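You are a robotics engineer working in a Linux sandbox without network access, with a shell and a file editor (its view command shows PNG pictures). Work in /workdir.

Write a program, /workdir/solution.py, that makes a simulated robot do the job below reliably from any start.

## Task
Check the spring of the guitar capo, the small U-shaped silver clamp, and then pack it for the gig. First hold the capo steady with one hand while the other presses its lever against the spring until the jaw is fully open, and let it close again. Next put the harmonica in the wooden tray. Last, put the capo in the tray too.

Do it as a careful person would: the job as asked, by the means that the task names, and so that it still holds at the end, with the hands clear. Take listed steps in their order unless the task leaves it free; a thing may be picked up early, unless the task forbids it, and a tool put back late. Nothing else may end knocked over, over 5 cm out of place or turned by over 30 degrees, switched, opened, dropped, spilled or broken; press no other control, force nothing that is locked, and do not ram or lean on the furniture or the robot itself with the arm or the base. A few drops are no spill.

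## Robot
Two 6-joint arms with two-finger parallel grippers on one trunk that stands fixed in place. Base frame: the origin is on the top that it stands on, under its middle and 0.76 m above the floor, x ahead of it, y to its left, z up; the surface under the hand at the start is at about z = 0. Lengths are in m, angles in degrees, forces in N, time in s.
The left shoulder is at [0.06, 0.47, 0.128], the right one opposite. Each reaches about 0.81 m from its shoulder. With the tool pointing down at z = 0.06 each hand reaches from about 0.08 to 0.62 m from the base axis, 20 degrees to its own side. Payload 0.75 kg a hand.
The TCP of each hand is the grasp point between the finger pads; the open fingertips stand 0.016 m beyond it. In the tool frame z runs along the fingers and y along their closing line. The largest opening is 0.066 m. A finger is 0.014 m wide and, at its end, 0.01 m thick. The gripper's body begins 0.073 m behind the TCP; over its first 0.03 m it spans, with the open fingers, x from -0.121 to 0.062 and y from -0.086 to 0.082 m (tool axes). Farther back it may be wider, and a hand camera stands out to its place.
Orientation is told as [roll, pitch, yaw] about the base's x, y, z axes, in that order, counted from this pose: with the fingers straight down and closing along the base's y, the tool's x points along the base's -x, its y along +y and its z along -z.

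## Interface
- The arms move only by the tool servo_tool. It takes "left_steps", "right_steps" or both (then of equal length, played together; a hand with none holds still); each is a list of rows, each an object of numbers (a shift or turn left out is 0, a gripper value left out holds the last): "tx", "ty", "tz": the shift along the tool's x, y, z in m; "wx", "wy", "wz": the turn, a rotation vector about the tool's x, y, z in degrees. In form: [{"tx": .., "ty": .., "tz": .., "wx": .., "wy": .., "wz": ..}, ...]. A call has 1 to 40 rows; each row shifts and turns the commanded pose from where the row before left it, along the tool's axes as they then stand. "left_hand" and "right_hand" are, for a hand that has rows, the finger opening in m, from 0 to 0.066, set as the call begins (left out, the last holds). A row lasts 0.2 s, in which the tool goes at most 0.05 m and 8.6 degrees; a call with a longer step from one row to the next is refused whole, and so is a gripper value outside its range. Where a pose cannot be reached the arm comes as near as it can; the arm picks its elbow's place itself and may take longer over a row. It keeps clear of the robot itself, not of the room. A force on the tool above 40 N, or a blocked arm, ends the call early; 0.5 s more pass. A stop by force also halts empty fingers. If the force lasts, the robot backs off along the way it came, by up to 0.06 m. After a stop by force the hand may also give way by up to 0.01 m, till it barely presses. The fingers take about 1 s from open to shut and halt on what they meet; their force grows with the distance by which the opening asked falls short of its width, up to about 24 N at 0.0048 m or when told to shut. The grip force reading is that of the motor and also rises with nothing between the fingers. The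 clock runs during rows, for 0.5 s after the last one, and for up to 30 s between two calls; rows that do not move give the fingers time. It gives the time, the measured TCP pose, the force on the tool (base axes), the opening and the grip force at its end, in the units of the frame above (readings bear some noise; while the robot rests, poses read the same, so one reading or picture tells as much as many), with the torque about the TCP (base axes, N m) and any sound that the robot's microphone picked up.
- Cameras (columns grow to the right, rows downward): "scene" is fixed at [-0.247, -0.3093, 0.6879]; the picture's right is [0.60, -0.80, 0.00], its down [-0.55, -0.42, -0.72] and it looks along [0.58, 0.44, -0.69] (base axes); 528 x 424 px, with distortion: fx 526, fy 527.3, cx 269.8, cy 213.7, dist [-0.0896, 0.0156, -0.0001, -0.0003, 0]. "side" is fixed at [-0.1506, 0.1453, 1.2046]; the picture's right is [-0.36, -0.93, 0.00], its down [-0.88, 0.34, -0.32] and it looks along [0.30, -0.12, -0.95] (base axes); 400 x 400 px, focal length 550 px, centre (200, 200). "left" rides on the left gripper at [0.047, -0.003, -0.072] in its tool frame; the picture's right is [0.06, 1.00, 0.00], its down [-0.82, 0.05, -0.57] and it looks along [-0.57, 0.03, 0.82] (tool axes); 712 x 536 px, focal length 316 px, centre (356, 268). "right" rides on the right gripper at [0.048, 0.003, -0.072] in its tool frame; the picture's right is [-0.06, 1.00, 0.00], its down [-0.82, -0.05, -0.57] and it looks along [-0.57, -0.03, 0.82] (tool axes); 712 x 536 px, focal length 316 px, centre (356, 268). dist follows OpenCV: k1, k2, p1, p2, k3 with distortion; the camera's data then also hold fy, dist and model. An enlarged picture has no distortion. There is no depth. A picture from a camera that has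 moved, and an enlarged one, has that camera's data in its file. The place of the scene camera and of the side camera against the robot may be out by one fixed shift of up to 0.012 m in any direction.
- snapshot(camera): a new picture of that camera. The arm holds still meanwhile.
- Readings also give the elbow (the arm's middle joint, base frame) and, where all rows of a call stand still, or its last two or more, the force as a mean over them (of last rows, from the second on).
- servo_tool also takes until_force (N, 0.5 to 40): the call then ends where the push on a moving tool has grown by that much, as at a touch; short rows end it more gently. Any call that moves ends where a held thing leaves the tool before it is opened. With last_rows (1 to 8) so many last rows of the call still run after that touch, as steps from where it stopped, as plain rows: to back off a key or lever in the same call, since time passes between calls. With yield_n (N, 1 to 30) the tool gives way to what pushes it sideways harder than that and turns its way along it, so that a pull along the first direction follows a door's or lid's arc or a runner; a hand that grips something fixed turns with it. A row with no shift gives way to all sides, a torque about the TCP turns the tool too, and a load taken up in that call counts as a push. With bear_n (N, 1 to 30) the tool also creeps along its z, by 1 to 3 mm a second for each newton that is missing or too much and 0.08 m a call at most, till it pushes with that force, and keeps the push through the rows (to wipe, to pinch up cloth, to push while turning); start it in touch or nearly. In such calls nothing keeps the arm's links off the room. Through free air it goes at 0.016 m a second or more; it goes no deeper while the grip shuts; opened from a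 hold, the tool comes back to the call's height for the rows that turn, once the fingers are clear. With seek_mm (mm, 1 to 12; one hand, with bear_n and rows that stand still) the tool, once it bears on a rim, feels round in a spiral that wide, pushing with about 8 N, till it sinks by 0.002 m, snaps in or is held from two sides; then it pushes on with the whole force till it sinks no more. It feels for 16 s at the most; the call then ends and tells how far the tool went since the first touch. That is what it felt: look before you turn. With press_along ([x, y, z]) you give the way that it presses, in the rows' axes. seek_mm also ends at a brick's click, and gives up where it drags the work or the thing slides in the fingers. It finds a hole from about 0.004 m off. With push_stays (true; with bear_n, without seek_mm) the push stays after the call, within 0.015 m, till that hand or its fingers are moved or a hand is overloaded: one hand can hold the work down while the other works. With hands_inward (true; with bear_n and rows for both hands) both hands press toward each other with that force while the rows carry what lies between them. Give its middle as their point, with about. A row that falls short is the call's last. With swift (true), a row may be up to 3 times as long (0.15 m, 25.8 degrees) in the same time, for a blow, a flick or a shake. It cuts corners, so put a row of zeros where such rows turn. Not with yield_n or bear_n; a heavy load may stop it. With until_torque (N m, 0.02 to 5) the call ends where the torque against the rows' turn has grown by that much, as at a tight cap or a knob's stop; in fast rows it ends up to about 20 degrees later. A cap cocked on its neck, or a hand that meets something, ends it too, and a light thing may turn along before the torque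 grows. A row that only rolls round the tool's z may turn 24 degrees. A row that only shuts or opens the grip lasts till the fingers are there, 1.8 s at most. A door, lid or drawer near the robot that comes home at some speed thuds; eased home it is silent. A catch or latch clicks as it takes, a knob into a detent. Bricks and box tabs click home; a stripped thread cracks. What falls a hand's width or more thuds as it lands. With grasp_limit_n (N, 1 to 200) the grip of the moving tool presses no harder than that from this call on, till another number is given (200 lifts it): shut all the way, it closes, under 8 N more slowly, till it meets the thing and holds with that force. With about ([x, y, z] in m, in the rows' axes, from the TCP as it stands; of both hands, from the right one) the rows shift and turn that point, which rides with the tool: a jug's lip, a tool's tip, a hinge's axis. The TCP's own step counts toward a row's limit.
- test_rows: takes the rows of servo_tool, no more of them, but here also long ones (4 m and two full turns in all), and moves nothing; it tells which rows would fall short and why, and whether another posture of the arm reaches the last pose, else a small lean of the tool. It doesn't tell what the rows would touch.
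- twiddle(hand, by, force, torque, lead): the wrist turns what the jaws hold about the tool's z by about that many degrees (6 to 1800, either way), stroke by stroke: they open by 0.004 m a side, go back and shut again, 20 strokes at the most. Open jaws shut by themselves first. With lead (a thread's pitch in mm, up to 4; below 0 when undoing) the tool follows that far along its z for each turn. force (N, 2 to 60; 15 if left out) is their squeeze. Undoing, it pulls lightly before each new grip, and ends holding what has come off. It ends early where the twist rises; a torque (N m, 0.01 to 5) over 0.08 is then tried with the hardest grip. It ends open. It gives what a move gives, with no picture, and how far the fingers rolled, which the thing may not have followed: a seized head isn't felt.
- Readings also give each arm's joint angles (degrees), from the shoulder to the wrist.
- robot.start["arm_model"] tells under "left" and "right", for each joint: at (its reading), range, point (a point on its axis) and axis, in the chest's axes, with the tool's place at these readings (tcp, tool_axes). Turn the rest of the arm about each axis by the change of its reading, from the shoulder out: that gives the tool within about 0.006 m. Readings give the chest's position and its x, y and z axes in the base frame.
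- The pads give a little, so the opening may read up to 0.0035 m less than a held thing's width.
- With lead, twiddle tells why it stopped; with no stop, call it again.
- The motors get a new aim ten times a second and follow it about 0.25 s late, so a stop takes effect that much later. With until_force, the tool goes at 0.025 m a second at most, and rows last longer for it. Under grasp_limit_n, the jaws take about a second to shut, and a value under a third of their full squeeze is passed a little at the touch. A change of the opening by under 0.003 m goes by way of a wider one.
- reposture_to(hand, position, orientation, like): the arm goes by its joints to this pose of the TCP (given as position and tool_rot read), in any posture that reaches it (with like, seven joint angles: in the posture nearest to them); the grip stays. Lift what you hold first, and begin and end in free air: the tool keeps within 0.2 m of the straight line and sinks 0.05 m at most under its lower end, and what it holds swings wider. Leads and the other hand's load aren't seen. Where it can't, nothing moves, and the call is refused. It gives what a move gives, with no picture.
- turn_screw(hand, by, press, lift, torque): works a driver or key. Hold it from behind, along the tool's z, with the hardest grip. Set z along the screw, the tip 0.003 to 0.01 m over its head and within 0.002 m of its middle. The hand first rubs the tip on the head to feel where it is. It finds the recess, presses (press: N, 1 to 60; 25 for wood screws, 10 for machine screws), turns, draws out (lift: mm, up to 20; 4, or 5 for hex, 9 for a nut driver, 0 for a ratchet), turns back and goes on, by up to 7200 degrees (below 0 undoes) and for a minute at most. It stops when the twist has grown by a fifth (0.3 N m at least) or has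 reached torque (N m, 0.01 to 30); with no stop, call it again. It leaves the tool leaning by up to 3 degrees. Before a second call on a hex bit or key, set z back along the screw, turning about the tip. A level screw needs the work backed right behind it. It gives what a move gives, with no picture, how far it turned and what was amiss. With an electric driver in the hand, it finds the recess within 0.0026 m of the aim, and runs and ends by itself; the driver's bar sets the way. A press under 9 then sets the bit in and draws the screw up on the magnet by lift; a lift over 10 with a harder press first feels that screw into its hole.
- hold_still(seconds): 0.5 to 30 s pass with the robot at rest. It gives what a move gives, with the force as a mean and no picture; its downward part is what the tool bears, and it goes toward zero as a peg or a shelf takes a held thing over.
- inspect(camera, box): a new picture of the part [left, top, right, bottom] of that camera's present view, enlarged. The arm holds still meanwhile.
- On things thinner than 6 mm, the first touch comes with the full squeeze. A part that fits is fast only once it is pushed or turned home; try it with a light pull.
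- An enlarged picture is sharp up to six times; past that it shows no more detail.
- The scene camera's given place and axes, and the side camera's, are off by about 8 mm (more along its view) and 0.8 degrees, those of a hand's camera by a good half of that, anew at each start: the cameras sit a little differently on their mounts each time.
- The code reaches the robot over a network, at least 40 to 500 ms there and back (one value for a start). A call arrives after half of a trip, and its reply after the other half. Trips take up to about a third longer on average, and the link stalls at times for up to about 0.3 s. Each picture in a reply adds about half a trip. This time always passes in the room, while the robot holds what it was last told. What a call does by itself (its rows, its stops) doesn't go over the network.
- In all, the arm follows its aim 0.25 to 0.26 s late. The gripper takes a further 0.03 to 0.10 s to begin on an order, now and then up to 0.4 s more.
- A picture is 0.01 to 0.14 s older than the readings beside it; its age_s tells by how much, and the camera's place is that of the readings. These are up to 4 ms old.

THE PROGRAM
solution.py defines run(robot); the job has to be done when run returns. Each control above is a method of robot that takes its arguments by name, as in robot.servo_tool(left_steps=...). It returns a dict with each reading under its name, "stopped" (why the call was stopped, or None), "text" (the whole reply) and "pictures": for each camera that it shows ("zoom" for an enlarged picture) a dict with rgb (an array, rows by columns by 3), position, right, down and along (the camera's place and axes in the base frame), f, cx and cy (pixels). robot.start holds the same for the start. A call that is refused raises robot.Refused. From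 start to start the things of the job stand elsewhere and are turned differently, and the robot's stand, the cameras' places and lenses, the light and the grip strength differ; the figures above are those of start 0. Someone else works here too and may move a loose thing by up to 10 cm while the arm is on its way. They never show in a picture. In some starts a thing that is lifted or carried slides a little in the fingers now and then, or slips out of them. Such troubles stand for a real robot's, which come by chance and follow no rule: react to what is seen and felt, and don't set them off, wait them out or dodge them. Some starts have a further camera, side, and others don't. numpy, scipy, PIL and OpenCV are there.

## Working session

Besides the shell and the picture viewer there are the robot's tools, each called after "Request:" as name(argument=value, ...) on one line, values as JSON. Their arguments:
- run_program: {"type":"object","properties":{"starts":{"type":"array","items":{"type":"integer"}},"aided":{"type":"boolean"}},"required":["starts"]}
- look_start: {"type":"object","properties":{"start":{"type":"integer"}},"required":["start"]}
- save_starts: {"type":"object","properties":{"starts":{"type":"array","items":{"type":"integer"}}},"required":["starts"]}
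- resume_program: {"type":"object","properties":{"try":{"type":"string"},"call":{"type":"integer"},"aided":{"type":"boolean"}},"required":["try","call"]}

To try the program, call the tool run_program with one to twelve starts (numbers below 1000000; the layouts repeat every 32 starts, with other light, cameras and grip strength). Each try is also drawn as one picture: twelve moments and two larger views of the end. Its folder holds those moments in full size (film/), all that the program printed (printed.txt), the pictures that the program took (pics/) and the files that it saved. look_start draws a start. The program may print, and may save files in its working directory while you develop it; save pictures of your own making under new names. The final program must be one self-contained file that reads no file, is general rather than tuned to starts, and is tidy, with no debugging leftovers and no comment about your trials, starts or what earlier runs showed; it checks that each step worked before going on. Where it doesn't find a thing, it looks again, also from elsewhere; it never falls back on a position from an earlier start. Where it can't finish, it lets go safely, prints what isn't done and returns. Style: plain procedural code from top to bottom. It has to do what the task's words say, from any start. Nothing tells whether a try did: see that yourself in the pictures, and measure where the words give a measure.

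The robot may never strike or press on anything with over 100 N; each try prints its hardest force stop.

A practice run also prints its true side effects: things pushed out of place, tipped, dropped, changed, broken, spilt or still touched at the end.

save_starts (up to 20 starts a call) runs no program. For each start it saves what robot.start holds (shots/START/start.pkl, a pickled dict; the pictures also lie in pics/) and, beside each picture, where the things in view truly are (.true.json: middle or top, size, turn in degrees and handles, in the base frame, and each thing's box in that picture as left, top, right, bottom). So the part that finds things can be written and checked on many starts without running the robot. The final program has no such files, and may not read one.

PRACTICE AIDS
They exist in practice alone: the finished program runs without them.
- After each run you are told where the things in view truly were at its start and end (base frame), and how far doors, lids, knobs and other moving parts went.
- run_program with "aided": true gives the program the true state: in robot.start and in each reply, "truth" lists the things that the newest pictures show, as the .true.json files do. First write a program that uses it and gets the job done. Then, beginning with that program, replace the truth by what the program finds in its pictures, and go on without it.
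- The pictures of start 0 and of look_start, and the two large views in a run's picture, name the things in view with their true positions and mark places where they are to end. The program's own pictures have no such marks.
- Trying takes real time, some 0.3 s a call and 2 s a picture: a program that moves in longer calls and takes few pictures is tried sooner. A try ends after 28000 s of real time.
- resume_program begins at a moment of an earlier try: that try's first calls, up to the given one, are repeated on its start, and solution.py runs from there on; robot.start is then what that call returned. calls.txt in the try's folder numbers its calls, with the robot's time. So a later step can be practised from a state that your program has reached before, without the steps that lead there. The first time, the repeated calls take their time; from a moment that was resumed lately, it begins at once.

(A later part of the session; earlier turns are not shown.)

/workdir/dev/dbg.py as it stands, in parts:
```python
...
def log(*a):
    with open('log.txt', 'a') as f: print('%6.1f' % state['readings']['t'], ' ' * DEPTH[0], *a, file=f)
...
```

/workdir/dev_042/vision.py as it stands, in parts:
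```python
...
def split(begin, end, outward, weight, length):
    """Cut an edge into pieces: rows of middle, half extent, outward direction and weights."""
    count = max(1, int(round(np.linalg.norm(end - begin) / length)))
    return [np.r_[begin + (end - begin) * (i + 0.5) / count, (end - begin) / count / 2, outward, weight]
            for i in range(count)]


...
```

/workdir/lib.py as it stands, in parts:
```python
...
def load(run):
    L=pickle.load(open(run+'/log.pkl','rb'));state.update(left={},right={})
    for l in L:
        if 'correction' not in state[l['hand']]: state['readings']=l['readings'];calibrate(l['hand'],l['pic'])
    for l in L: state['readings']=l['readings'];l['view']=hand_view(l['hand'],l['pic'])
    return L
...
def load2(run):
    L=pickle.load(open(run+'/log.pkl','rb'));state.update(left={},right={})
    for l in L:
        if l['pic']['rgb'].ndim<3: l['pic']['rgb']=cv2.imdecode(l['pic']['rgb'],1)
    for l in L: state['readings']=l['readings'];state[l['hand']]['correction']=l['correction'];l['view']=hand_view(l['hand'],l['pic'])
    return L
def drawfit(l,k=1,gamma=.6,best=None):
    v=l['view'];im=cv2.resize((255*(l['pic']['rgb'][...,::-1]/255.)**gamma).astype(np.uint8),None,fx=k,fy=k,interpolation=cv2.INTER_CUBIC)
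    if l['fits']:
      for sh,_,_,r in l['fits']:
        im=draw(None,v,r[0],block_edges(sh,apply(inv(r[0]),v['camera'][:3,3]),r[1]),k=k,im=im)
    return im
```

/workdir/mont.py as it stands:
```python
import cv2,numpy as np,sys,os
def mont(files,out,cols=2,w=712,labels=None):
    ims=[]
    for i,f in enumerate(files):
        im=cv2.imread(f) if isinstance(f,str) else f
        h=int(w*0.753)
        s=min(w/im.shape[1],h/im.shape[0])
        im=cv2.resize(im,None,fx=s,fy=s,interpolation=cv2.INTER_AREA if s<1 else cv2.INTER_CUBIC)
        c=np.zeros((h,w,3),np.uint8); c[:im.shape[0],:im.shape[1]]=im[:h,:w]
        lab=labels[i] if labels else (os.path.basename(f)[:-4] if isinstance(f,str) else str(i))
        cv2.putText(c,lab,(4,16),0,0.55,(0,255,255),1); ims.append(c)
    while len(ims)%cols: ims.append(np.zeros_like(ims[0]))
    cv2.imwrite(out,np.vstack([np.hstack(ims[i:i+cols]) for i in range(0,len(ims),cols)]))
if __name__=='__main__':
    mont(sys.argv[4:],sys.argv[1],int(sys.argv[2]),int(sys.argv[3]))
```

Request:
run_program(starts=[1,3,5,9,13,17], aided=true)

```text
start 1: the program ran to its end; ended at 882 s after 323 calls; force stops 0; side effects: none; picture: runs/044_start1/film.png
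truly, at the start (base frame, m): guitar capo middle [0.468, -0.086, 0.006], turned 108.0 degrees; capo jaw middle [0.481, -0.082, 0.006], turned to -0.0 degrees (shut 0.0, open 25.0); harmonica middle [0.155, 0.224, 0.011], turned 52.0 degrees; wooden tray top [0.22, 0.03, 0.006], turned 0.0 degrees; drive gain knob middle [0.216, -0.148, 0.043], turned to 135.0 degrees (shut 0.0, open 270.0); drive tone knob middle [0.216, -0.182, 0.043], turned to 135.0 degrees (shut 0.0, open 270.0); patch lead plug middle [0.249, -0.181, 0.018], turned -90.0 degrees; patch lead middle [0.308, -0.225, 0.011]; echo time knob middle [0.216, -0.268, 0.043], turned to 135.0 degrees (shut 0.0, open 270.0); patch lead plug middle [0.249, -0.269, 0.018], turned -90.0 degrees; drive pedal middle [0.18, -0.165, 0.018], turned -90.0 degrees; aa battery middle [0.35, 0.0, 0.007], turned 0.0 degrees; echo mix knob middle [0.216, -0.302, 0.043], turned to 135.0 degrees (shut 0.0, open 270.0); echo pedal middle [0.18, -0.285, 0.018], turned -90.0 degrees; wooden tray middle [0.22, 0.03, 0.023], turned 0.0 degrees; power strip switch middle [0.552, 0.365, 0.04], turned to 12.0 degrees (shut -12.0, open 12.0)
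truly, at the end (base frame, m): guitar capo middle [0.245, 0.036, 0.025], turned 6.0 degrees; capo jaw middle [0.245, 0.036, 0.011], turned to -0.0 degrees (shut 0.0, open 25.0); harmonica middle [0.18, 0.033, 0.017], turned -131.0 degrees; wooden tray top [0.22, 0.03, 0.006], turned 0.0 degrees; patch lead middle [0.308, -0.225, 0.011]; patch lead plug middle [0.249, -0.269, 0.018], turned -90.0 degrees; echo time knob middle [0.216, -0.268, 0.043], turned to 135.0 degrees (shut 0.0, open 270.0); patch lead plug middle [0.249, -0.181, 0.018], turned -90.0 degrees; echo mix knob middle [0.216, -0.302, 0.043], turned to 135.0 degrees (shut 0.0, open 270.0); drive tone knob middle [0.216, -0.182, 0.043], turned to 135.0 degrees (shut 0.0, open 270.0); drive gain knob middle [0.216, -0.148, 0.043], turned to 135.0 degrees (shut 0.0, open 270.0); pick tin middle [0.32, 0.52, 0.012], turned 0.0 degrees; echo pedal middle [0.18, -0.285, 0.018], turned -90.0 degrees; guitar pick middle [0.305, 0.519, 0.005], turned 0.0 degrees; guitar pick middle [0.335, 0.521, 0.005], turned -180.0 degrees; drive pedal middle [0.18, -0.165, 0.018], turned -90.0 degrees
truly, parts that move: capo jaw turns from 0 (shut) to 25 (open) degrees: -0 at the start, -0 to -0 on the way, -0 at the end; drive gain knob turns from 0 (shut) to 270 (open) degrees: 135 at the start, 135 to 135 on the way, 135 at the end; drive tone knob turns from 0 (shut) to 270 (open) degrees: 135 at the start, 135 to 135 on the way, 135 at the end; echo time knob turns from 0 (shut) to 270 (open) degrees: 135 at the start, 135 to 135 on the way, 135 at the end; echo mix knob turns from 0 (shut) to 270 (open) degrees: 135 at the start, 135 to 135 on the way, 135 at the end; power strip switch turns from -12 (shut) to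 12 (open) degrees: 12 at the start, 12 to 12 on the way, 12 at the end; echo pedal footswitch slides from 0 (shut) to 2 (open) mm: -0 at the start, -0 to -0 on the way, -0 at the end; drive pedal footswitch slides from 0 (shut) to 2 (open) mm: -0 at the start, -0 to -0 on the way, -0 at the end
Not done: put the capo in the tray

start 3: the program ran to its end; ended at 719 s after 266 calls; force stops 0; side effects: battery was pushed out of place; picture: runs/044_start3/film.png
truly, at the start (base frame, m): guitar capo middle [0.445, -0.07, 0.006], turned 54.0 degrees; capo jaw middle [0.456, -0.079, 0.006], turned to -0.0 degrees (shut 0.0, open 25.0); harmonica middle [0.165, 0.334, 0.011], turned 173.0 degrees; wooden tray top [0.17, 0.08, 0.006], turned 0.0 degrees; patch lead middle [0.258, -0.175, 0.011]; patch lead plug middle [0.199, -0.131, 0.018], turned -90.0 degrees; drive gain knob middle [0.166, -0.098, 0.043], turned to 135.0 degrees (shut 0.0, open 270.0); drive tone knob middle [0.166, -0.132, 0.043], turned to 135.0 degrees (shut 0.0, open 270.0); aa battery middle [0.3, 0.05, 0.007], turned 0.0 degrees; patch lead plug middle [0.199, -0.219, 0.018], turned -90.0 degrees; echo time knob middle [0.166, -0.218, 0.043], turned to 135.0 degrees (shut 0.0, open 270.0); power strip switch middle [0.502, 0.415, 0.04], turned to 12.0 degrees (shut -12.0, open 12.0); drive pedal middle [0.13, -0.115, 0.018], turned -90.0 degrees; echo mix knob middle [0.166, -0.252, 0.043], turned to 135.0 degrees (shut 0.0, open 270.0); wooden tray middle [0.17, 0.08, 0.023], turned 0.0 degrees; echo pedal middle [0.13, -0.235, 0.018], turned -90.0 degrees
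truly, at the end (base frame, m): guitar capo middle [0.28, 0.028, 0.025], turned 79.0 degrees; capo jaw middle [0.281, 0.033, 0.011], turned to -0.0 degrees (shut 0.0, open 25.0); harmonica middle [0.139, 0.082, 0.017], turned -139.0 degrees; wooden tray top [0.17, 0.08, 0.006], turned 0.0 degrees; patch lead middle [0.258, -0.175, 0.011]; patch lead plug middle [0.199, -0.219, 0.018], turned -90.0 degrees; echo mix knob middle [0.166, -0.252, 0.043], turned to 135.0 degrees (shut 0.0, open 270.0); echo time knob middle [0.166, -0.218, 0.043], turned to 135.0 degrees (shut 0.0, open 270.0); power strip switch middle [0.502, 0.415, 0.04], turned to 12.0 degrees (shut -12.0, open 12.0); patch lead plug middle [0.199, -0.131, 0.018], turned -90.0 degrees; drive tone knob middle [0.166, -0.132, 0.043], turned to 135.0 degrees (shut 0.0, open 270.0); drive gain knob middle [0.166, -0.098, 0.043], turned to 135.0 degrees (shut 0.0, open 270.0); echo pedal middle [0.13, -0.235, 0.018], turned -90.0 degrees; pick tin middle [0.27, 0.57, 0.012], turned 0.0 degrees; guitar pick middle [0.285, 0.571, 0.005], turned -180.0 degrees; guitar pick middle [0.255, 0.569, 0.005], turned 0.0 degrees
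truly, parts that move: capo jaw turns from 0 (shut) to 25 (open) degrees: -0 at the start, -0 to -0 on the way, -0 at the end; drive gain knob turns from 0 (shut) to 270 (open) degrees: 135 at the start, 135 to 135 on the way, 135 at the end; drive tone knob turns from 0 (shut) to 270 (open) degrees: 135 at the start, 135 to 135 on the way, 135 at the end; echo time knob turns from 0 (shut) to 270 (open) degrees: 135 at the start, 135 to 135 on the way, 135 at the end; power strip switch turns from -12 (shut) to 12 (open) degrees: 12 at the start, 12 to 12 on the way, 12 at the end; echo mix knob turns from 0 (shut) to 270 (open) degrees: 135 at the start, 135 to 135 on the way, 135 at the end; drive pedal footswitch slides from 0 (shut) to 2 (open) mm: -0 at the start, -0 to -0 on the way, -0 at the end; echo pedal footswitch slides from 0 (shut) to 2 (open) mm: -0 at the start, -0 to -0 on the way, -0 at the end
Not done: put the capo in the tray

start 5: the program ran to its end; ended at 400 s after 178 calls; force stops 0; side effects: none; picture: runs/044_start5/film.png
truly, at the start (base frame, m): guitar capo middle [0.29, -0.111, 0.006], turned -60.0 degrees; capo jaw middle [0.277, -0.118, 0.006], turned to -0.0 degrees (shut 0.0, open 25.0); harmonica middle [0.139, 0.301, 0.011], turned -152.0 degrees; wooden tray top [0.17, 0.03, 0.006], turned 0.0 degrees; aa battery middle [0.3, 0.0, 0.007], turned 0.0 degrees; drive gain knob middle [0.166, -0.148, 0.043], turned to 135.0 degrees (shut 0.0, open 270.0); patch lead plug middle [0.199, -0.181, 0.018], turned -90.0 degrees; patch lead middle [0.258, -0.225, 0.011]; drive tone knob middle [0.166, -0.182, 0.043], turned to 135.0 degrees (shut 0.0, open 270.0); wooden tray middle [0.17, 0.03, 0.023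], turned 0.0 degrees; power strip switch middle [0.502, 0.365, 0.04], turned to 12.0 degrees (shut -12.0, open 12.0); drive pedal middle [0.13, -0.165, 0.018], turned -90.0 degrees; patch lead plug middle [0.199, -0.269, 0.018], turned -90.0 degrees; echo time knob middle [0.166, -0.268, 0.043], turned to 135.0 degrees (shut 0.0, open 270.0); drive pedal footswitch middle [0.094, -0.165, 0.046], slid to -0.0 (shut 0.0, open 0.002); echo mix knob middle [0.166, -0.302, 0.043], turned to 135.0 degrees (shut 0.0, open 270.0)
truly, at the end (base frame, m): guitar capo middle [0.215, 0.009, 0.012], turned 110.0 degrees; capo jaw middle [0.201, 0.004, 0.012], turned to -0.0 degrees (shut 0.0, open 25.0); harmonica middle [0.136, 0.027, 0.017], turned -143.0 degrees; wooden tray top [0.169, 0.023, 0.006], turned -4.0 degrees; patch lead middle [0.258, -0.225, 0.011]; patch lead plug middle [0.199, -0.269, 0.018], turned -90.0 degrees; patch lead plug middle [0.199, -0.181, 0.018], turned -90.0 degrees; power strip switch middle [0.502, 0.365, 0.04], turned to 12.0 degrees (shut -12.0, open 12.0); echo time knob middle [0.166, -0.268, 0.043], turned to 135.0 degrees (shut 0.0, open 270.0); drive tone knob middle [0.166, -0.182, 0.043], turned to 135.0 degrees (shut 0.0, open 270.0); echo mix knob middle [0.166, -0.302, 0.043], turned to 135.0 degrees (shut 0.0, open 270.0); drive gain knob middle [0.166, -0.148, 0.043], turned to 135.0 degrees (shut 0.0, open 270.0); pick tin middle [0.27, 0.52, 0.012], turned 0.0 degrees; guitar pick middle [0.285, 0.521, 0.005], turned -180.0 degrees; guitar pick middle [0.255, 0.519, 0.005], turned 0.0 degrees; echo pedal middle [0.13, -0.285, 0.018], turned -90.0 degrees
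truly, parts that move: capo jaw turns from 0 (shut) to 25 (open) degrees: -0 at the start, -0 to -0 on the way, -0 at the end; drive gain knob turns from 0 (shut) to 270 (open) degrees: 135 at the start, 135 to 135 on the way, 135 at the end; drive tone knob turns from 0 (shut) to 270 (open) degrees: 135 at the start, 135 to 135 on the way, 135 at the end; power strip switch turns from -12 (shut) to 12 (open) degrees: 12 at the start, 12 to 12 on the way, 12 at the end; echo time knob turns from 0 (shut) to 270 (open) degrees: 135 at the start, 135 to 135 on the way, 135 at the end; drive pedal footswitch slides from 0 (shut) to 2 (open) mm: -0 at the start, -0 to -0 on the way, -0 at the end; echo mix knob turns from 0 (shut) to 270 (open) degrees: 135 at the start, 135 to 135 on the way, 135 at the end; echo pedal footswitch slides from 0 (shut) to 2 (open) mm: -0 at the start, -0 to -0 on the way, -0 at the end
All done.

start 9: the program ran to its end; ended at 256 s after 126 calls; force stops 0; side effects: none; picture: runs/044_start9/film.png
truly, at the start (base frame, m): guitar capo middle [0.408, -0.151, 0.006], turned -87.0 degrees; capo jaw middle [0.393, -0.151, 0.006], turned to -0.0 degrees (shut 0.0, open 25.0); harmonica middle [0.257, 0.301, 0.011], turned 102.0 degrees; wooden tray top [0.17, 0.03, 0.006], turned 0.0 degrees; patch lead middle [0.258, -0.225, 0.011]; patch lead plug middle [0.199, -0.181, 0.018], turned -90.0 degrees; patch lead plug middle [0.199, -0.269, 0.018], turned -90.0 degrees; drive tone knob middle [0.166, -0.182, 0.043], turned to 135.0 degrees (shut 0.0, open 270.0); aa battery middle [0.3, 0.0, 0.007], turned 0.0 degrees; drive gain knob middle [0.166, -0.148, 0.043], turned to 135.0 degrees (shut 0.0, open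 270.0); echo time knob middle [0.166, -0.268, 0.043], turned to 135.0 degrees (shut 0.0, open 270.0); echo mix knob middle [0.166, -0.302, 0.043], turned to 135.0 degrees (shut 0.0, open 270.0); power strip switch middle [0.502, 0.365, 0.04], turned to 12.0 degrees (shut -12.0, open 12.0); drive pedal middle [0.13, -0.165, 0.018], turned -90.0 degrees; wooden tray middle [0.17, 0.03, 0.023], turned 0.0 degrees; echo pedal middle [0.13, -0.285, 0.018], turned -90.0 degrees
truly, at the end (base frame, m): guitar capo middle [0.208, 0.018, 0.012], turned 130.0 degrees; capo jaw middle [0.198, 0.008, 0.012], turned to -0.0 degrees (shut 0.0, open 25.0); harmonica middle [0.13, 0.039, 0.017], turned -132.0 degrees; wooden tray top [0.17, 0.03, 0.006], turned -1.0 degrees; patch lead middle [0.258, -0.225, 0.011]; patch lead plug middle [0.199, -0.269, 0.018], turned -90.0 degrees; power strip switch middle [0.502, 0.365, 0.04], turned to 12.0 degrees (shut -12.0, open 12.0); patch lead plug middle [0.199, -0.181, 0.018], turned -90.0 degrees; echo time knob middle [0.166, -0.268, 0.043], turned to 135.0 degrees (shut 0.0, open 270.0); drive tone knob middle [0.166, -0.182, 0.043], turned to 135.0 degrees (shut 0.0, open 270.0); echo mix knob middle [0.166, -0.302, 0.043], turned to 135.0 degrees (shut 0.0, open 270.0); drive gain knob middle [0.166, -0.148, 0.043], turned to 135.0 degrees (shut 0.0, open 270.0); pick tin middle [0.27, 0.52, 0.012], turned 0.0 degrees; guitar pick middle [0.285, 0.521, 0.005], turned -180.0 degrees; guitar pick middle [0.255, 0.519, 0.005], turned 0.0 degrees; echo pedal middle [0.13, -0.285, 0.018], turned -90.0 degrees
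truly, parts that move: capo jaw turns from 0 (shut) to 25 (open) degrees: -0 at the start, -0 to -0 on the way, -0 at the end; drive tone knob turns from 0 (shut) to 270 (open) degrees: 135 at the start, 135 to 135 on the way, 135 at the end; drive gain knob turns from 0 (shut) to 270 (open) degrees: 135 at the start, 135 to 135 on the way, 135 at the end; echo time knob turns from 0 (shut) to 270 (open) degrees: 135 at the start, 135 to 135 on the way, 135 at the end; echo mix knob turns from 0 (shut) to 270 (open) degrees: 135 at the start, 135 to 135 on the way, 135 at the end; power strip switch turns from -12 (shut) to 12 (open) degrees: 12 at the start, 12 to 12 on the way, 12 at the end; drive pedal footswitch slides from 0 (shut) to 2 (open) mm: -0 at the start, -0 to -0 on the way, -0 at the end; echo pedal footswitch slides from 0 (shut) to 2 (open) mm: -0 at the start, -0 to -0 on the way, -0 at the end
All done.

start 13: the program ran to its end; ended at 367 s after 148 calls; force stops 0; side effects: battery was pushed out of place; picture: runs/044_start13/film.png
truly, at the start (base frame, m): guitar capo middle [0.385, -0.005, 0.006], turned -126.0 degrees; capo jaw middle [0.374, 0.003, 0.006], turned to -0.0 degrees (shut 0.0, open 25.0); harmonica middle [0.24, 0.355, 0.011], turned 117.0 degrees; wooden tray top [0.17, 0.08, 0.006], turned 0.0 degrees; drive gain knob middle [0.166, -0.098, 0.043], turned to 135.0 degrees (shut 0.0, open 270.0); aa battery middle [0.3, 0.05, 0.007], turned 0.0 degrees; drive tone knob middle [0.166, -0.132, 0.043], turned to 135.0 degrees (shut 0.0, open 270.0); patch lead plug middle [0.199, -0.131, 0.018], turned -90.0 degrees; patch lead middle [0.258, -0.175, 0.011]; wooden tray middle [0.17, 0.08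, 0.023], turned 0.0 degrees; drive pedal middle [0.13, -0.115, 0.018], turned -90.0 degrees; echo time knob middle [0.166, -0.218, 0.043], turned to 135.0 degrees (shut 0.0, open 270.0); patch lead plug middle [0.199, -0.219, 0.018], turned -90.0 degrees; echo mix knob middle [0.166, -0.252, 0.043], turned to 135.0 degrees (shut 0.0, open 270.0); power strip switch middle [0.502, 0.415, 0.04], turned to 12.0 degrees (shut -12.0, open 12.0); echo pedal middle [0.13, -0.235, 0.018], turned -90.0 degrees
truly, at the end (base frame, m): guitar capo middle [0.205, 0.067, 0.012], turned 128.0 degrees; capo jaw middle [0.194, 0.058, 0.012], turned to -0.0 degrees (shut 0.0, open 25.0); harmonica middle [0.131, 0.081, 0.017], turned -138.0 degrees; wooden tray top [0.163, 0.079, 0.006], turned 0.0 degrees; patch lead middle [0.258, -0.175, 0.011]; patch lead plug middle [0.199, -0.219, 0.018], turned -90.0 degrees; echo mix knob middle [0.166, -0.252, 0.043], turned to 135.0 degrees (shut 0.0, open 270.0); echo time knob middle [0.166, -0.218, 0.043], turned to 135.0 degrees (shut 0.0, open 270.0); patch lead plug middle [0.199, -0.131, 0.018], turned -90.0 degrees; power strip switch middle [0.502, 0.415, 0.04], turned to 12.0 degrees (shut -12.0, open 12.0); drive tone knob middle [0.166, -0.132, 0.043], turned to 135.0 degrees (shut 0.0, open 270.0); drive gain knob middle [0.166, -0.098, 0.043], turned to 135.0 degrees (shut 0.0, open 270.0); echo pedal middle [0.13, -0.235, 0.018], turned -90.0 degrees; echo pedal footswitch middle [0.094, -0.235, 0.046], slid to -0.0 (shut 0.0, open 0.002); pick tin middle [0.27, 0.57, 0.012], turned 0.0 degrees; guitar pick middle [0.285, 0.571, 0.005], turned -180.0 degrees
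truly, parts that move: capo jaw turns from 0 (shut) to 25 (open) degrees: -0 at the start, -0 to -0 on the way, -0 at the end; drive gain knob turns from 0 (shut) to 270 (open) degrees: 135 at the start, 135 to 135 on the way, 135 at the end; drive tone knob turns from 0 (shut) to 270 (open) degrees: 135 at the start, 135 to 135 on the way, 135 at the end; echo time knob turns from 0 (shut) to 270 (open) degrees: 135 at the start, 135 to 135 on the way, 135 at the end; echo mix knob turns from 0 (shut) to 270 (open) degrees: 135 at the start, 135 to 135 on the way, 135 at the end; power strip switch turns from -12 (shut) to 12 (open) degrees: 12 at the start, 12 to 12 on the way, 12 at the end; drive pedal footswitch slides from 0 (shut) to 2 (open) mm: -0 at the start, -0 to -0 on the way, -0 at the end; echo pedal footswitch slides from 0 (shut) to 2 (open) mm: -0 at the start, -0 to -0 on the way, -0 at the end
All done.

start 17: the program ran to its end; ended at 282 s after 112 calls; force stops 0; side effects: battery was pushed out of place; picture: runs/044_start17/film.png
truly, at the start (base frame, m): guitar capo middle [0.399, 0.004, 0.006], turned -113.0 degrees; capo jaw middle [0.386, 0.01, 0.006], turned to -0.0 degrees (shut 0.0, open 25.0); harmonica middle [0.256, 0.232, 0.011], turned 151.0 degrees; wooden tray top [0.17, 0.03, 0.006], turned 0.0 degrees; aa battery middle [0.3, 0.0, 0.007], turned 0.0 degrees; drive gain knob middle [0.166, -0.148, 0.043], turned to 135.0 degrees (shut 0.0, open 270.0); patch lead plug middle [0.199, -0.181, 0.018], turned -90.0 degrees; wooden tray middle [0.17, 0.03, 0.023], turned 0.0 degrees; patch lead middle [0.258, -0.225, 0.011]; drive tone knob middle [0.166, -0.182, 0.043], turned to 135.0 degrees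 (shut 0.0, open 270.0); drive pedal middle [0.13, -0.165, 0.018], turned -90.0 degrees; patch lead plug middle [0.199, -0.269, 0.018], turned -90.0 degrees; power strip switch middle [0.502, 0.365, 0.04], turned to 12.0 degrees (shut -12.0, open 12.0); drive pedal footswitch middle [0.094, -0.165, 0.046], slid to -0.0 (shut 0.0, open 0.002); echo pedal middle [0.13, -0.285, 0.018], turned -90.0 degrees; guitar pick middle [0.285, 0.521, 0.005], turned -180.0 degrees
truly, at the end (base frame, m): guitar capo middle [0.198, 0.043, 0.025], turned -30.0 degrees; capo jaw middle [0.198, 0.043, 0.011], turned to -0.0 degrees (shut 0.0, open 25.0); harmonica middle [0.134, 0.033, 0.017], turned -136.0 degrees; wooden tray top [0.17, 0.03, 0.006], turned 0.0 degrees; patch lead middle [0.258, -0.225, 0.011]; patch lead plug middle [0.199, -0.269, 0.018], turned -90.0 degrees; power strip switch middle [0.502, 0.365, 0.04], turned to 12.0 degrees (shut -12.0, open 12.0); patch lead plug middle [0.199, -0.181, 0.018], turned -90.0 degrees; echo time knob middle [0.166, -0.268, 0.043], turned to 135.0 degrees (shut 0.0, open 270.0); echo mix knob middle [0.166, -0.302, 0.043], turned to 135.0 degrees (shut 0.0, open 270.0); drive tone knob middle [0.166, -0.182, 0.043], turned to 135.0 degrees (shut 0.0, open 270.0); pick tin middle [0.27, 0.52, 0.012], turned 0.0 degrees; guitar pick middle [0.285, 0.521, 0.005], turned -180.0 degrees; drive gain knob middle [0.166, -0.148, 0.043], turned to 135.0 degrees (shut 0.0, open 270.0); aa battery middle [0.3, 0.074, 0.007], turned 0.0 degrees; echo pedal middle [0.13, -0.285, 0.018], turned -90.0 degrees
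truly, parts that move: capo jaw turns from 0 (shut) to 25 (open) degrees: -0 at the start, -0 to -0 on the way, -0 at the end; drive gain knob turns from 0 (shut) to 270 (open) degrees: 135 at the start, 135 to 135 on the way, 135 at the end; drive tone knob turns from 0 (shut) to 270 (open) degrees: 135 at the start, 135 to 135 on the way, 135 at the end; power strip switch turns from -12 (shut) to 12 (open) degrees: 12 at the start, 12 to 12 on the way, 12 at the end; drive pedal footswitch slides from 0 (shut) to 2 (open) mm: -0 at the start, -0 to -0 on the way, -0 at the end; echo time knob turns from 0 (shut) to 270 (open) degrees: 135 at the start, 135 to 135 on the way, 135 at the end; echo mix knob turns from 0 (shut) to 270 (open) degrees: 135 at the start, 135 to 135 on the way, 135 at the end; echo pedal footswitch slides from 0 (shut) to 2 (open) mm: -0 at the start, -0 to -0 on the way, -0 at the end
Not done: put the capo in the tray
```

```bash
cd /workdir; cat > t65.py <<'EOF'
import sys,pickle
for d in sys.argv[1:]:
    L=pickle.load(open('runs/'+d+'/log.pkl','rb')); last={}
    print('==',d)
    ev=[(float(l.split()[0]),' '.join(l.split()[1:])[:90]) for l in open('runs/'+d+'/log.txt') if any(k in l for k in('MY DROP','draw_clear right','< come_down','< set_down','< seen_in','< pick_up','STOPPED'))]
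    for l in L:
        for x in l['truth']:
            if x['name'] in('aa battery','guitar capo') and 'centre' in x:
                if x['name']=='guitar capo' and l['thing']: continue
                c=tuple(x['centre'])
                if x['name'] not in last or max(abs(a-b) for a,b in zip(c,last[x['name']]))>0.004: ev.append((l['readings']['t'],'   TRUE %s %s %s pic %s'%(x['name'],c,x.get('yaw'),l['tag']))); last[x['name']]=c
    for t,e in sorted(ev,key=lambda e:e[0])[:34]:
        if t>60: print('%6.1f'%t,e)
EOF
python t65.py 044_start3 044_start13 044_start17 044_start1
```

```text
== 044_start3
  82.7 < set_down True
  89.9 < seen_in_tray (-30.1 1.5 6.0 | 0.0 0.0 40.0)
 115.3 < come_down True
 119.7 < pick_up True
 127.2 MY DROP right [ 95. -35. 99.]
 138.3    TRUE guitar capo (0.265, 0.044, 0.051) 116.0 pic 22
 147.2 < come_down False
 156.7 > draw_clear right capo (-3.6 -20.0 20.6 | -159.0 0.0 -0.0)
 218.9 > draw_clear right capo (-3.6 -20.0 20.6 | -159.0 0.0 -0.0)
 281.9 > draw_clear right capo (-3.6 -20.0 20.6 | -159.0 0.0 -0.0)
 344.0 > draw_clear right capo (-3.6 -20.0 20.6 | -159.0 0.0 -0.0)
 406.5 > draw_clear right capo (-3.6 -20.0 20.6 | -159.0 0.0 -0.0)
 470.7 > draw_clear right capo (-3.6 -20.0 20.6 | -159.0 0.0 -0.0)
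 534.6 > draw_clear right capo (3.6 -20.0 20.6 | 159.0 0.0 -180.0)
 601.9 > draw_clear right capo (-3.6 -20.0 20.6 | -159.0 0.0 -0.0)
 664.5 > draw_clear right capo (-3.6 -20.0 20.6 | -159.0 0.0 -0.0)
 691.8 < pick_up False
 702.4    TRUE guitar capo (0.28, 0.028, 0.025) 79.0 pic 117
 702.4    TRUE aa battery (0.308, 0.055, 0.007) -3.0 pic 117
 711.7 < seen_in_tray None
== 044_start13
  85.0 < come_down True
  89.8 < pick_up True
 120.8 < set_down True
 128.2 < seen_in_tray (-30.5 1.6 6.0 | 0.0 0.0 40.1)
 162.4 < come_down True
 167.3 < pick_up True
 177.5 MY DROP right [113. -66. 114.]
 184.4    TRUE guitar capo (0.342, 0.063, 0.006) -93.0 pic 23
 184.4    TRUE aa battery (0.297, 0.086, 0.007) 17.0 pic 23
 214.8 < come_down True
 219.6 < pick_up True
 228.8 MY DROP right [ 97. 4. 121.]
 235.9    TRUE guitar capo (0.363, 0.076, 0.006) 117.0 pic 29
 235.9    TRUE aa battery (0.305, 0.058, 0.007) 17.0 pic 29
 259.7    TRUE aa battery (0.306, 0.052, 0.007) 15.0 pic 32
 265.0 < come_down True
 270.0 < pick_up True
 276.6 MY DROP right [ 80. -6. 118.]
 287.9    TRUE guitar capo (0.197, 0.071, 0.012) 64.0 pic 34
 314.1 < come_down True
 319.4 < pick_up True
 352.2 < set_down True
 357.4 < seen_in_tray (41.7 -11.2 6.0 | 0.0 0.0 128.3) M
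 357.4    TRUE guitar capo (0.205, 0.067, 0.012) 128.0 pic 46
== 044_start17
  62.5 < set_down True
  70.1 < seen_in_tray (-30.8 2.3 6.0 | 0.0 0.0 40.6)
 106.0 < come_down True
 110.5 < pick_up True
 120.5 MY DROP right [110. -43. 114.]
 127.1    TRUE guitar capo (0.415, -0.067, 0.006) 127.0 pic 18
 127.1    TRUE aa battery (0.3, 0.074, 0.007) 0.0 pic 18
 149.2 < come_down True
 153.6 < pick_up True
 160.4 MY DROP right [ 78. -21. 98.]
 171.6    TRUE guitar capo (0.198, 0.043, 0.025) -30.0 pic 23
 258.7 < pick_up False
 275.2 < seen_in_tray None
== 044_start1
  69.3 < set_down True
  78.5 < seen_in_tray (-31.4 0.7 6.0 | 0.0 0.0 39.1)
 118.3 < come_down True
 122.8 < pick_up True
 130.2 MY DROP right [ 85. -29. 108.]
 141.5    TRUE guitar capo (0.245, 0.036, 0.025) 6.0 pic 19
 209.9 < come_down False
 288.6 < come_down False
 362.2 < come_down False
 434.1 < come_down False
 507.5 < come_down False
 577.7 < come_down False
 649.7 < come_down False
 719.9 < come_down False
 788.2 < come_down False
 847.6 > draw_clear right capo (-3.6 -18.1 19.8 | -166.0 0.0 -0.0)
 856.5 < pick_up False
 874.1 < seen_in_tray None
```

```bash
cd /workdir; cat slips.py; python slips.py 2>&1 | tail -50 | cut -c1-200
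```

```text
import glob,re
for f in sorted(glob.glob('runs/0*_start*/log.txt')):
    grip={};n={}
    for line in open(f):
        m=re.match(r'\s*([\d.]+)\s+fingers (\w+) ([\d.]+) ([\d.]+) ([\d.]+)',line)
        if m:
            h=m[2]
            if float(m[3])==0 and float(m[4])>0.005: grip[h]=float(m[1]);n[h]=0
            else: grip.pop(h,None)
        m=re.match(r'\s*([\d.]+)\s+move (\w+) (\[.*?\]) err (\[.*?\]).*open ([\d.]+)',line)
        if m and m[2] in grip:
            h=m[2];n[h]+=1
            if float(m[5])<0.003:
                print(f[5:-8],h,'dt %.1f'%(float(m[1])-grip[h]),'move#',n[h],m[3],m[4]);grip.pop(h)
017_start13 left dt 9.3 move# 3 [360 200 200] [   4.2 -160.4  -40.3]
017_start23 left dt 5.3 move# 2 [373   9 166] [ 4.7 -1.2 14.6]
018_start13 left dt 3.2 move# 1 [385 -19 149] [-2.9 -2.4  1.4]
018_start18 left dt 5.7 move# 2 [240 135  95] [-1.   0.5  1.6]
018_start5 left dt 4.3 move# 2 [364  33 133] [ 11.1 -29.8   5.6]
018_start6 right dt 5.7 move# 2 [ 424 -102   70] [-0.6  0.3  1.5]
018_start6 right dt 6.2 move# 2 [457 -77  80] [-2.  -0.2  1. ]
018_start6 right dt 2.2 move# 1 [481 -57  42] [-2.  -0.3 -3.8]
018_start6 right dt 5.6 move# 2 [486 -59  70] [-0.7 -0.6  2. ]
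020_start6 right dt 10.9 move# 3 [410 -60 130] [ 1.2 -6.6  0.1]
021_start6 right dt 2.2 move# 1 [ 420 -102   40] [-1.  -0.3 -7.9]
022_start6 right dt 2.2 move# 1 [408 -78  39] [ 0.2 -0.9 -2.3]
022_start6 right dt 2.2 move# 1 [ 421 -106   41] [-3.1  1.3 -4.2]
036_start6 right dt 5.4 move# 2 [284   7  95] [ 0.3  0.4 -0.6]
037_start31 left dt 2.7 move# 1 [245 195  52] [-0.5 -0.1  0.4]
038_start70 right dt 188.4 move# 6 [258  24  88] [ 164.5 -177.4    5. ]
039_start2 left dt 2.4 move# 1 [167 355  56] [0.3 0.3 0.8]
040_start43 left dt 5.5 move# 2 [291 377 130] [-0.5 -0.2  0.5]
040_start56 left dt 2.6 move# 1 [267 327  55] [-0.2  1.   0.5]
042_start122 right dt 178.1 move# 6 [207  35 122] [ 202.4 -181.2    7.4]
043_start43 left dt 5.2 move# 2 [204  19 130] [ 0.1 -0.8 -0.3]
044_start3 left dt 5.3 move# 2 [168 329 130] [0.2 0.6 0.4]
```

```bash
cd /workdir; cat lib.py | head -60; cat > t66.py <<'EOF'
exec(open('lib.py').read())
A=load2('runs/044_start1'); B=load2('runs/044_start17'); C=load2('runs/044_start3')
mont([drawfit(x) for x in (A[19],A[20],B[23],B[24],C[22],C[117])],'pics/m.png',2,640,list('abcdef'))
EOF
python t66.py
```

```text
import pickle,glob,os,time
for _f in ('motion','vision','models','find','pick','job'):
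    if os.path.exists(f'/workdir/dev/{_f}.py'): exec(open(f'/workdir/dev/{_f}.py').read())
np.set_printoptions(precision=4,suppress=True,linewidth=200)
from mont import mont
def draw(rgb,view,pose,pieces,col=(0,255,0),k=1,im=None,gamma=0.7):
    if im is None: im=cv2.resize((255*(rgb[...,::-1]/255.)**gamma).astype(np.uint8),None,fx=k,fy=k,interpolation=cv2.INTER_CUBIC)
    a=(project(view,apply(pose,pieces[:,:3]-0.6*pieces[:,3:6]))+.5)*k-.5;b=(project(view,apply(pose,pieces[:,:3]+0.6*pieces[:,3:6]))+.5)*k-.5
    for p,q in zip(a,b): cv2.line(im,tuple(np.int32(np.clip(p,-1e4,1e4)*16).tolist()),tuple(np.int32(np.clip(q,-1e4,1e4)*16).tolist()),col,1,cv2.LINE_AA,4)
    return im
def crop(im,c,r):
    im=cv2.copyMakeBorder(im,r,r,r,r,0);u=int(np.clip(c[0],0,im.shape[1]-2*r));v=int(np.clip(c[1],0,im.shape[0]-2*r));return im[v:v+2*r,u:u+2*r]
def tool_of(r,h): return tool_frame(r[h+'_position'],r[h+'_tool_rot'])
def load(run):
    L=pickle.load(open(run+'/log.pkl','rb'));state.update(left={},right={})
    for l in L:
        if 'correction' not in state[l['hand']]: state['readings']=l['readings'];calibrate(l['hand'],l['pic'])
    for l in L: state['readings']=l['readings'];l['view']=hand_view(l['hand'],l['pic'])
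    return L
def tr(l,name):
    for x in l['truth']:
        if x['name']==name and 'centre' in x: return frame(x['centre'][:2]+[0],[0,0,x['yaw']])
NAMES={'capo':'guitar capo','harmonica':'harmonica','tray':'wooden tray'}
def show(l,shape,pose,angle=0,r=110,k=2,col=(0,255,0)):
    v=l['view'];p=block_edges(shape,apply(inv(pose),v['camera'][:3,3]),angle)
    im=draw(l['pic']['rgb'],v,pose,p,col,k);return crop(im,project(v,pose[:3,3])*k,r*k)
def load2(run):
    L=pickle.load(open(run+'/log.pkl','rb'));state.update(left={},right={})
    for l in L:
        if l['pic']['rgb'].ndim<3: l['pic']['rgb']=cv2.imdecode(l['pic']['rgb'],1)
    for l in L: state['readings']=l['readings'];state[l['hand']]['correction']=l['correction'];l['view']=hand_view(l['hand'],l['pic'])
    return L
def drawfit(l,k=1,gamma=.6,best=None):
    v=l['view'];im=cv2.resize((255*(l['pic']['rgb'][...,::-1]/255.)**gamma).astype(np.uint8),None,fx=k,fy=k,interpolation=cv2.INTER_CUBIC)
    if l['fits']:
      for sh,_,_,r in l['fits']:
        im=draw(None,v,r[0],block_edges(sh,apply(inv(r[0]),v['camera'][:3,3]),r[1]),k=k,im=im)
    return im
```

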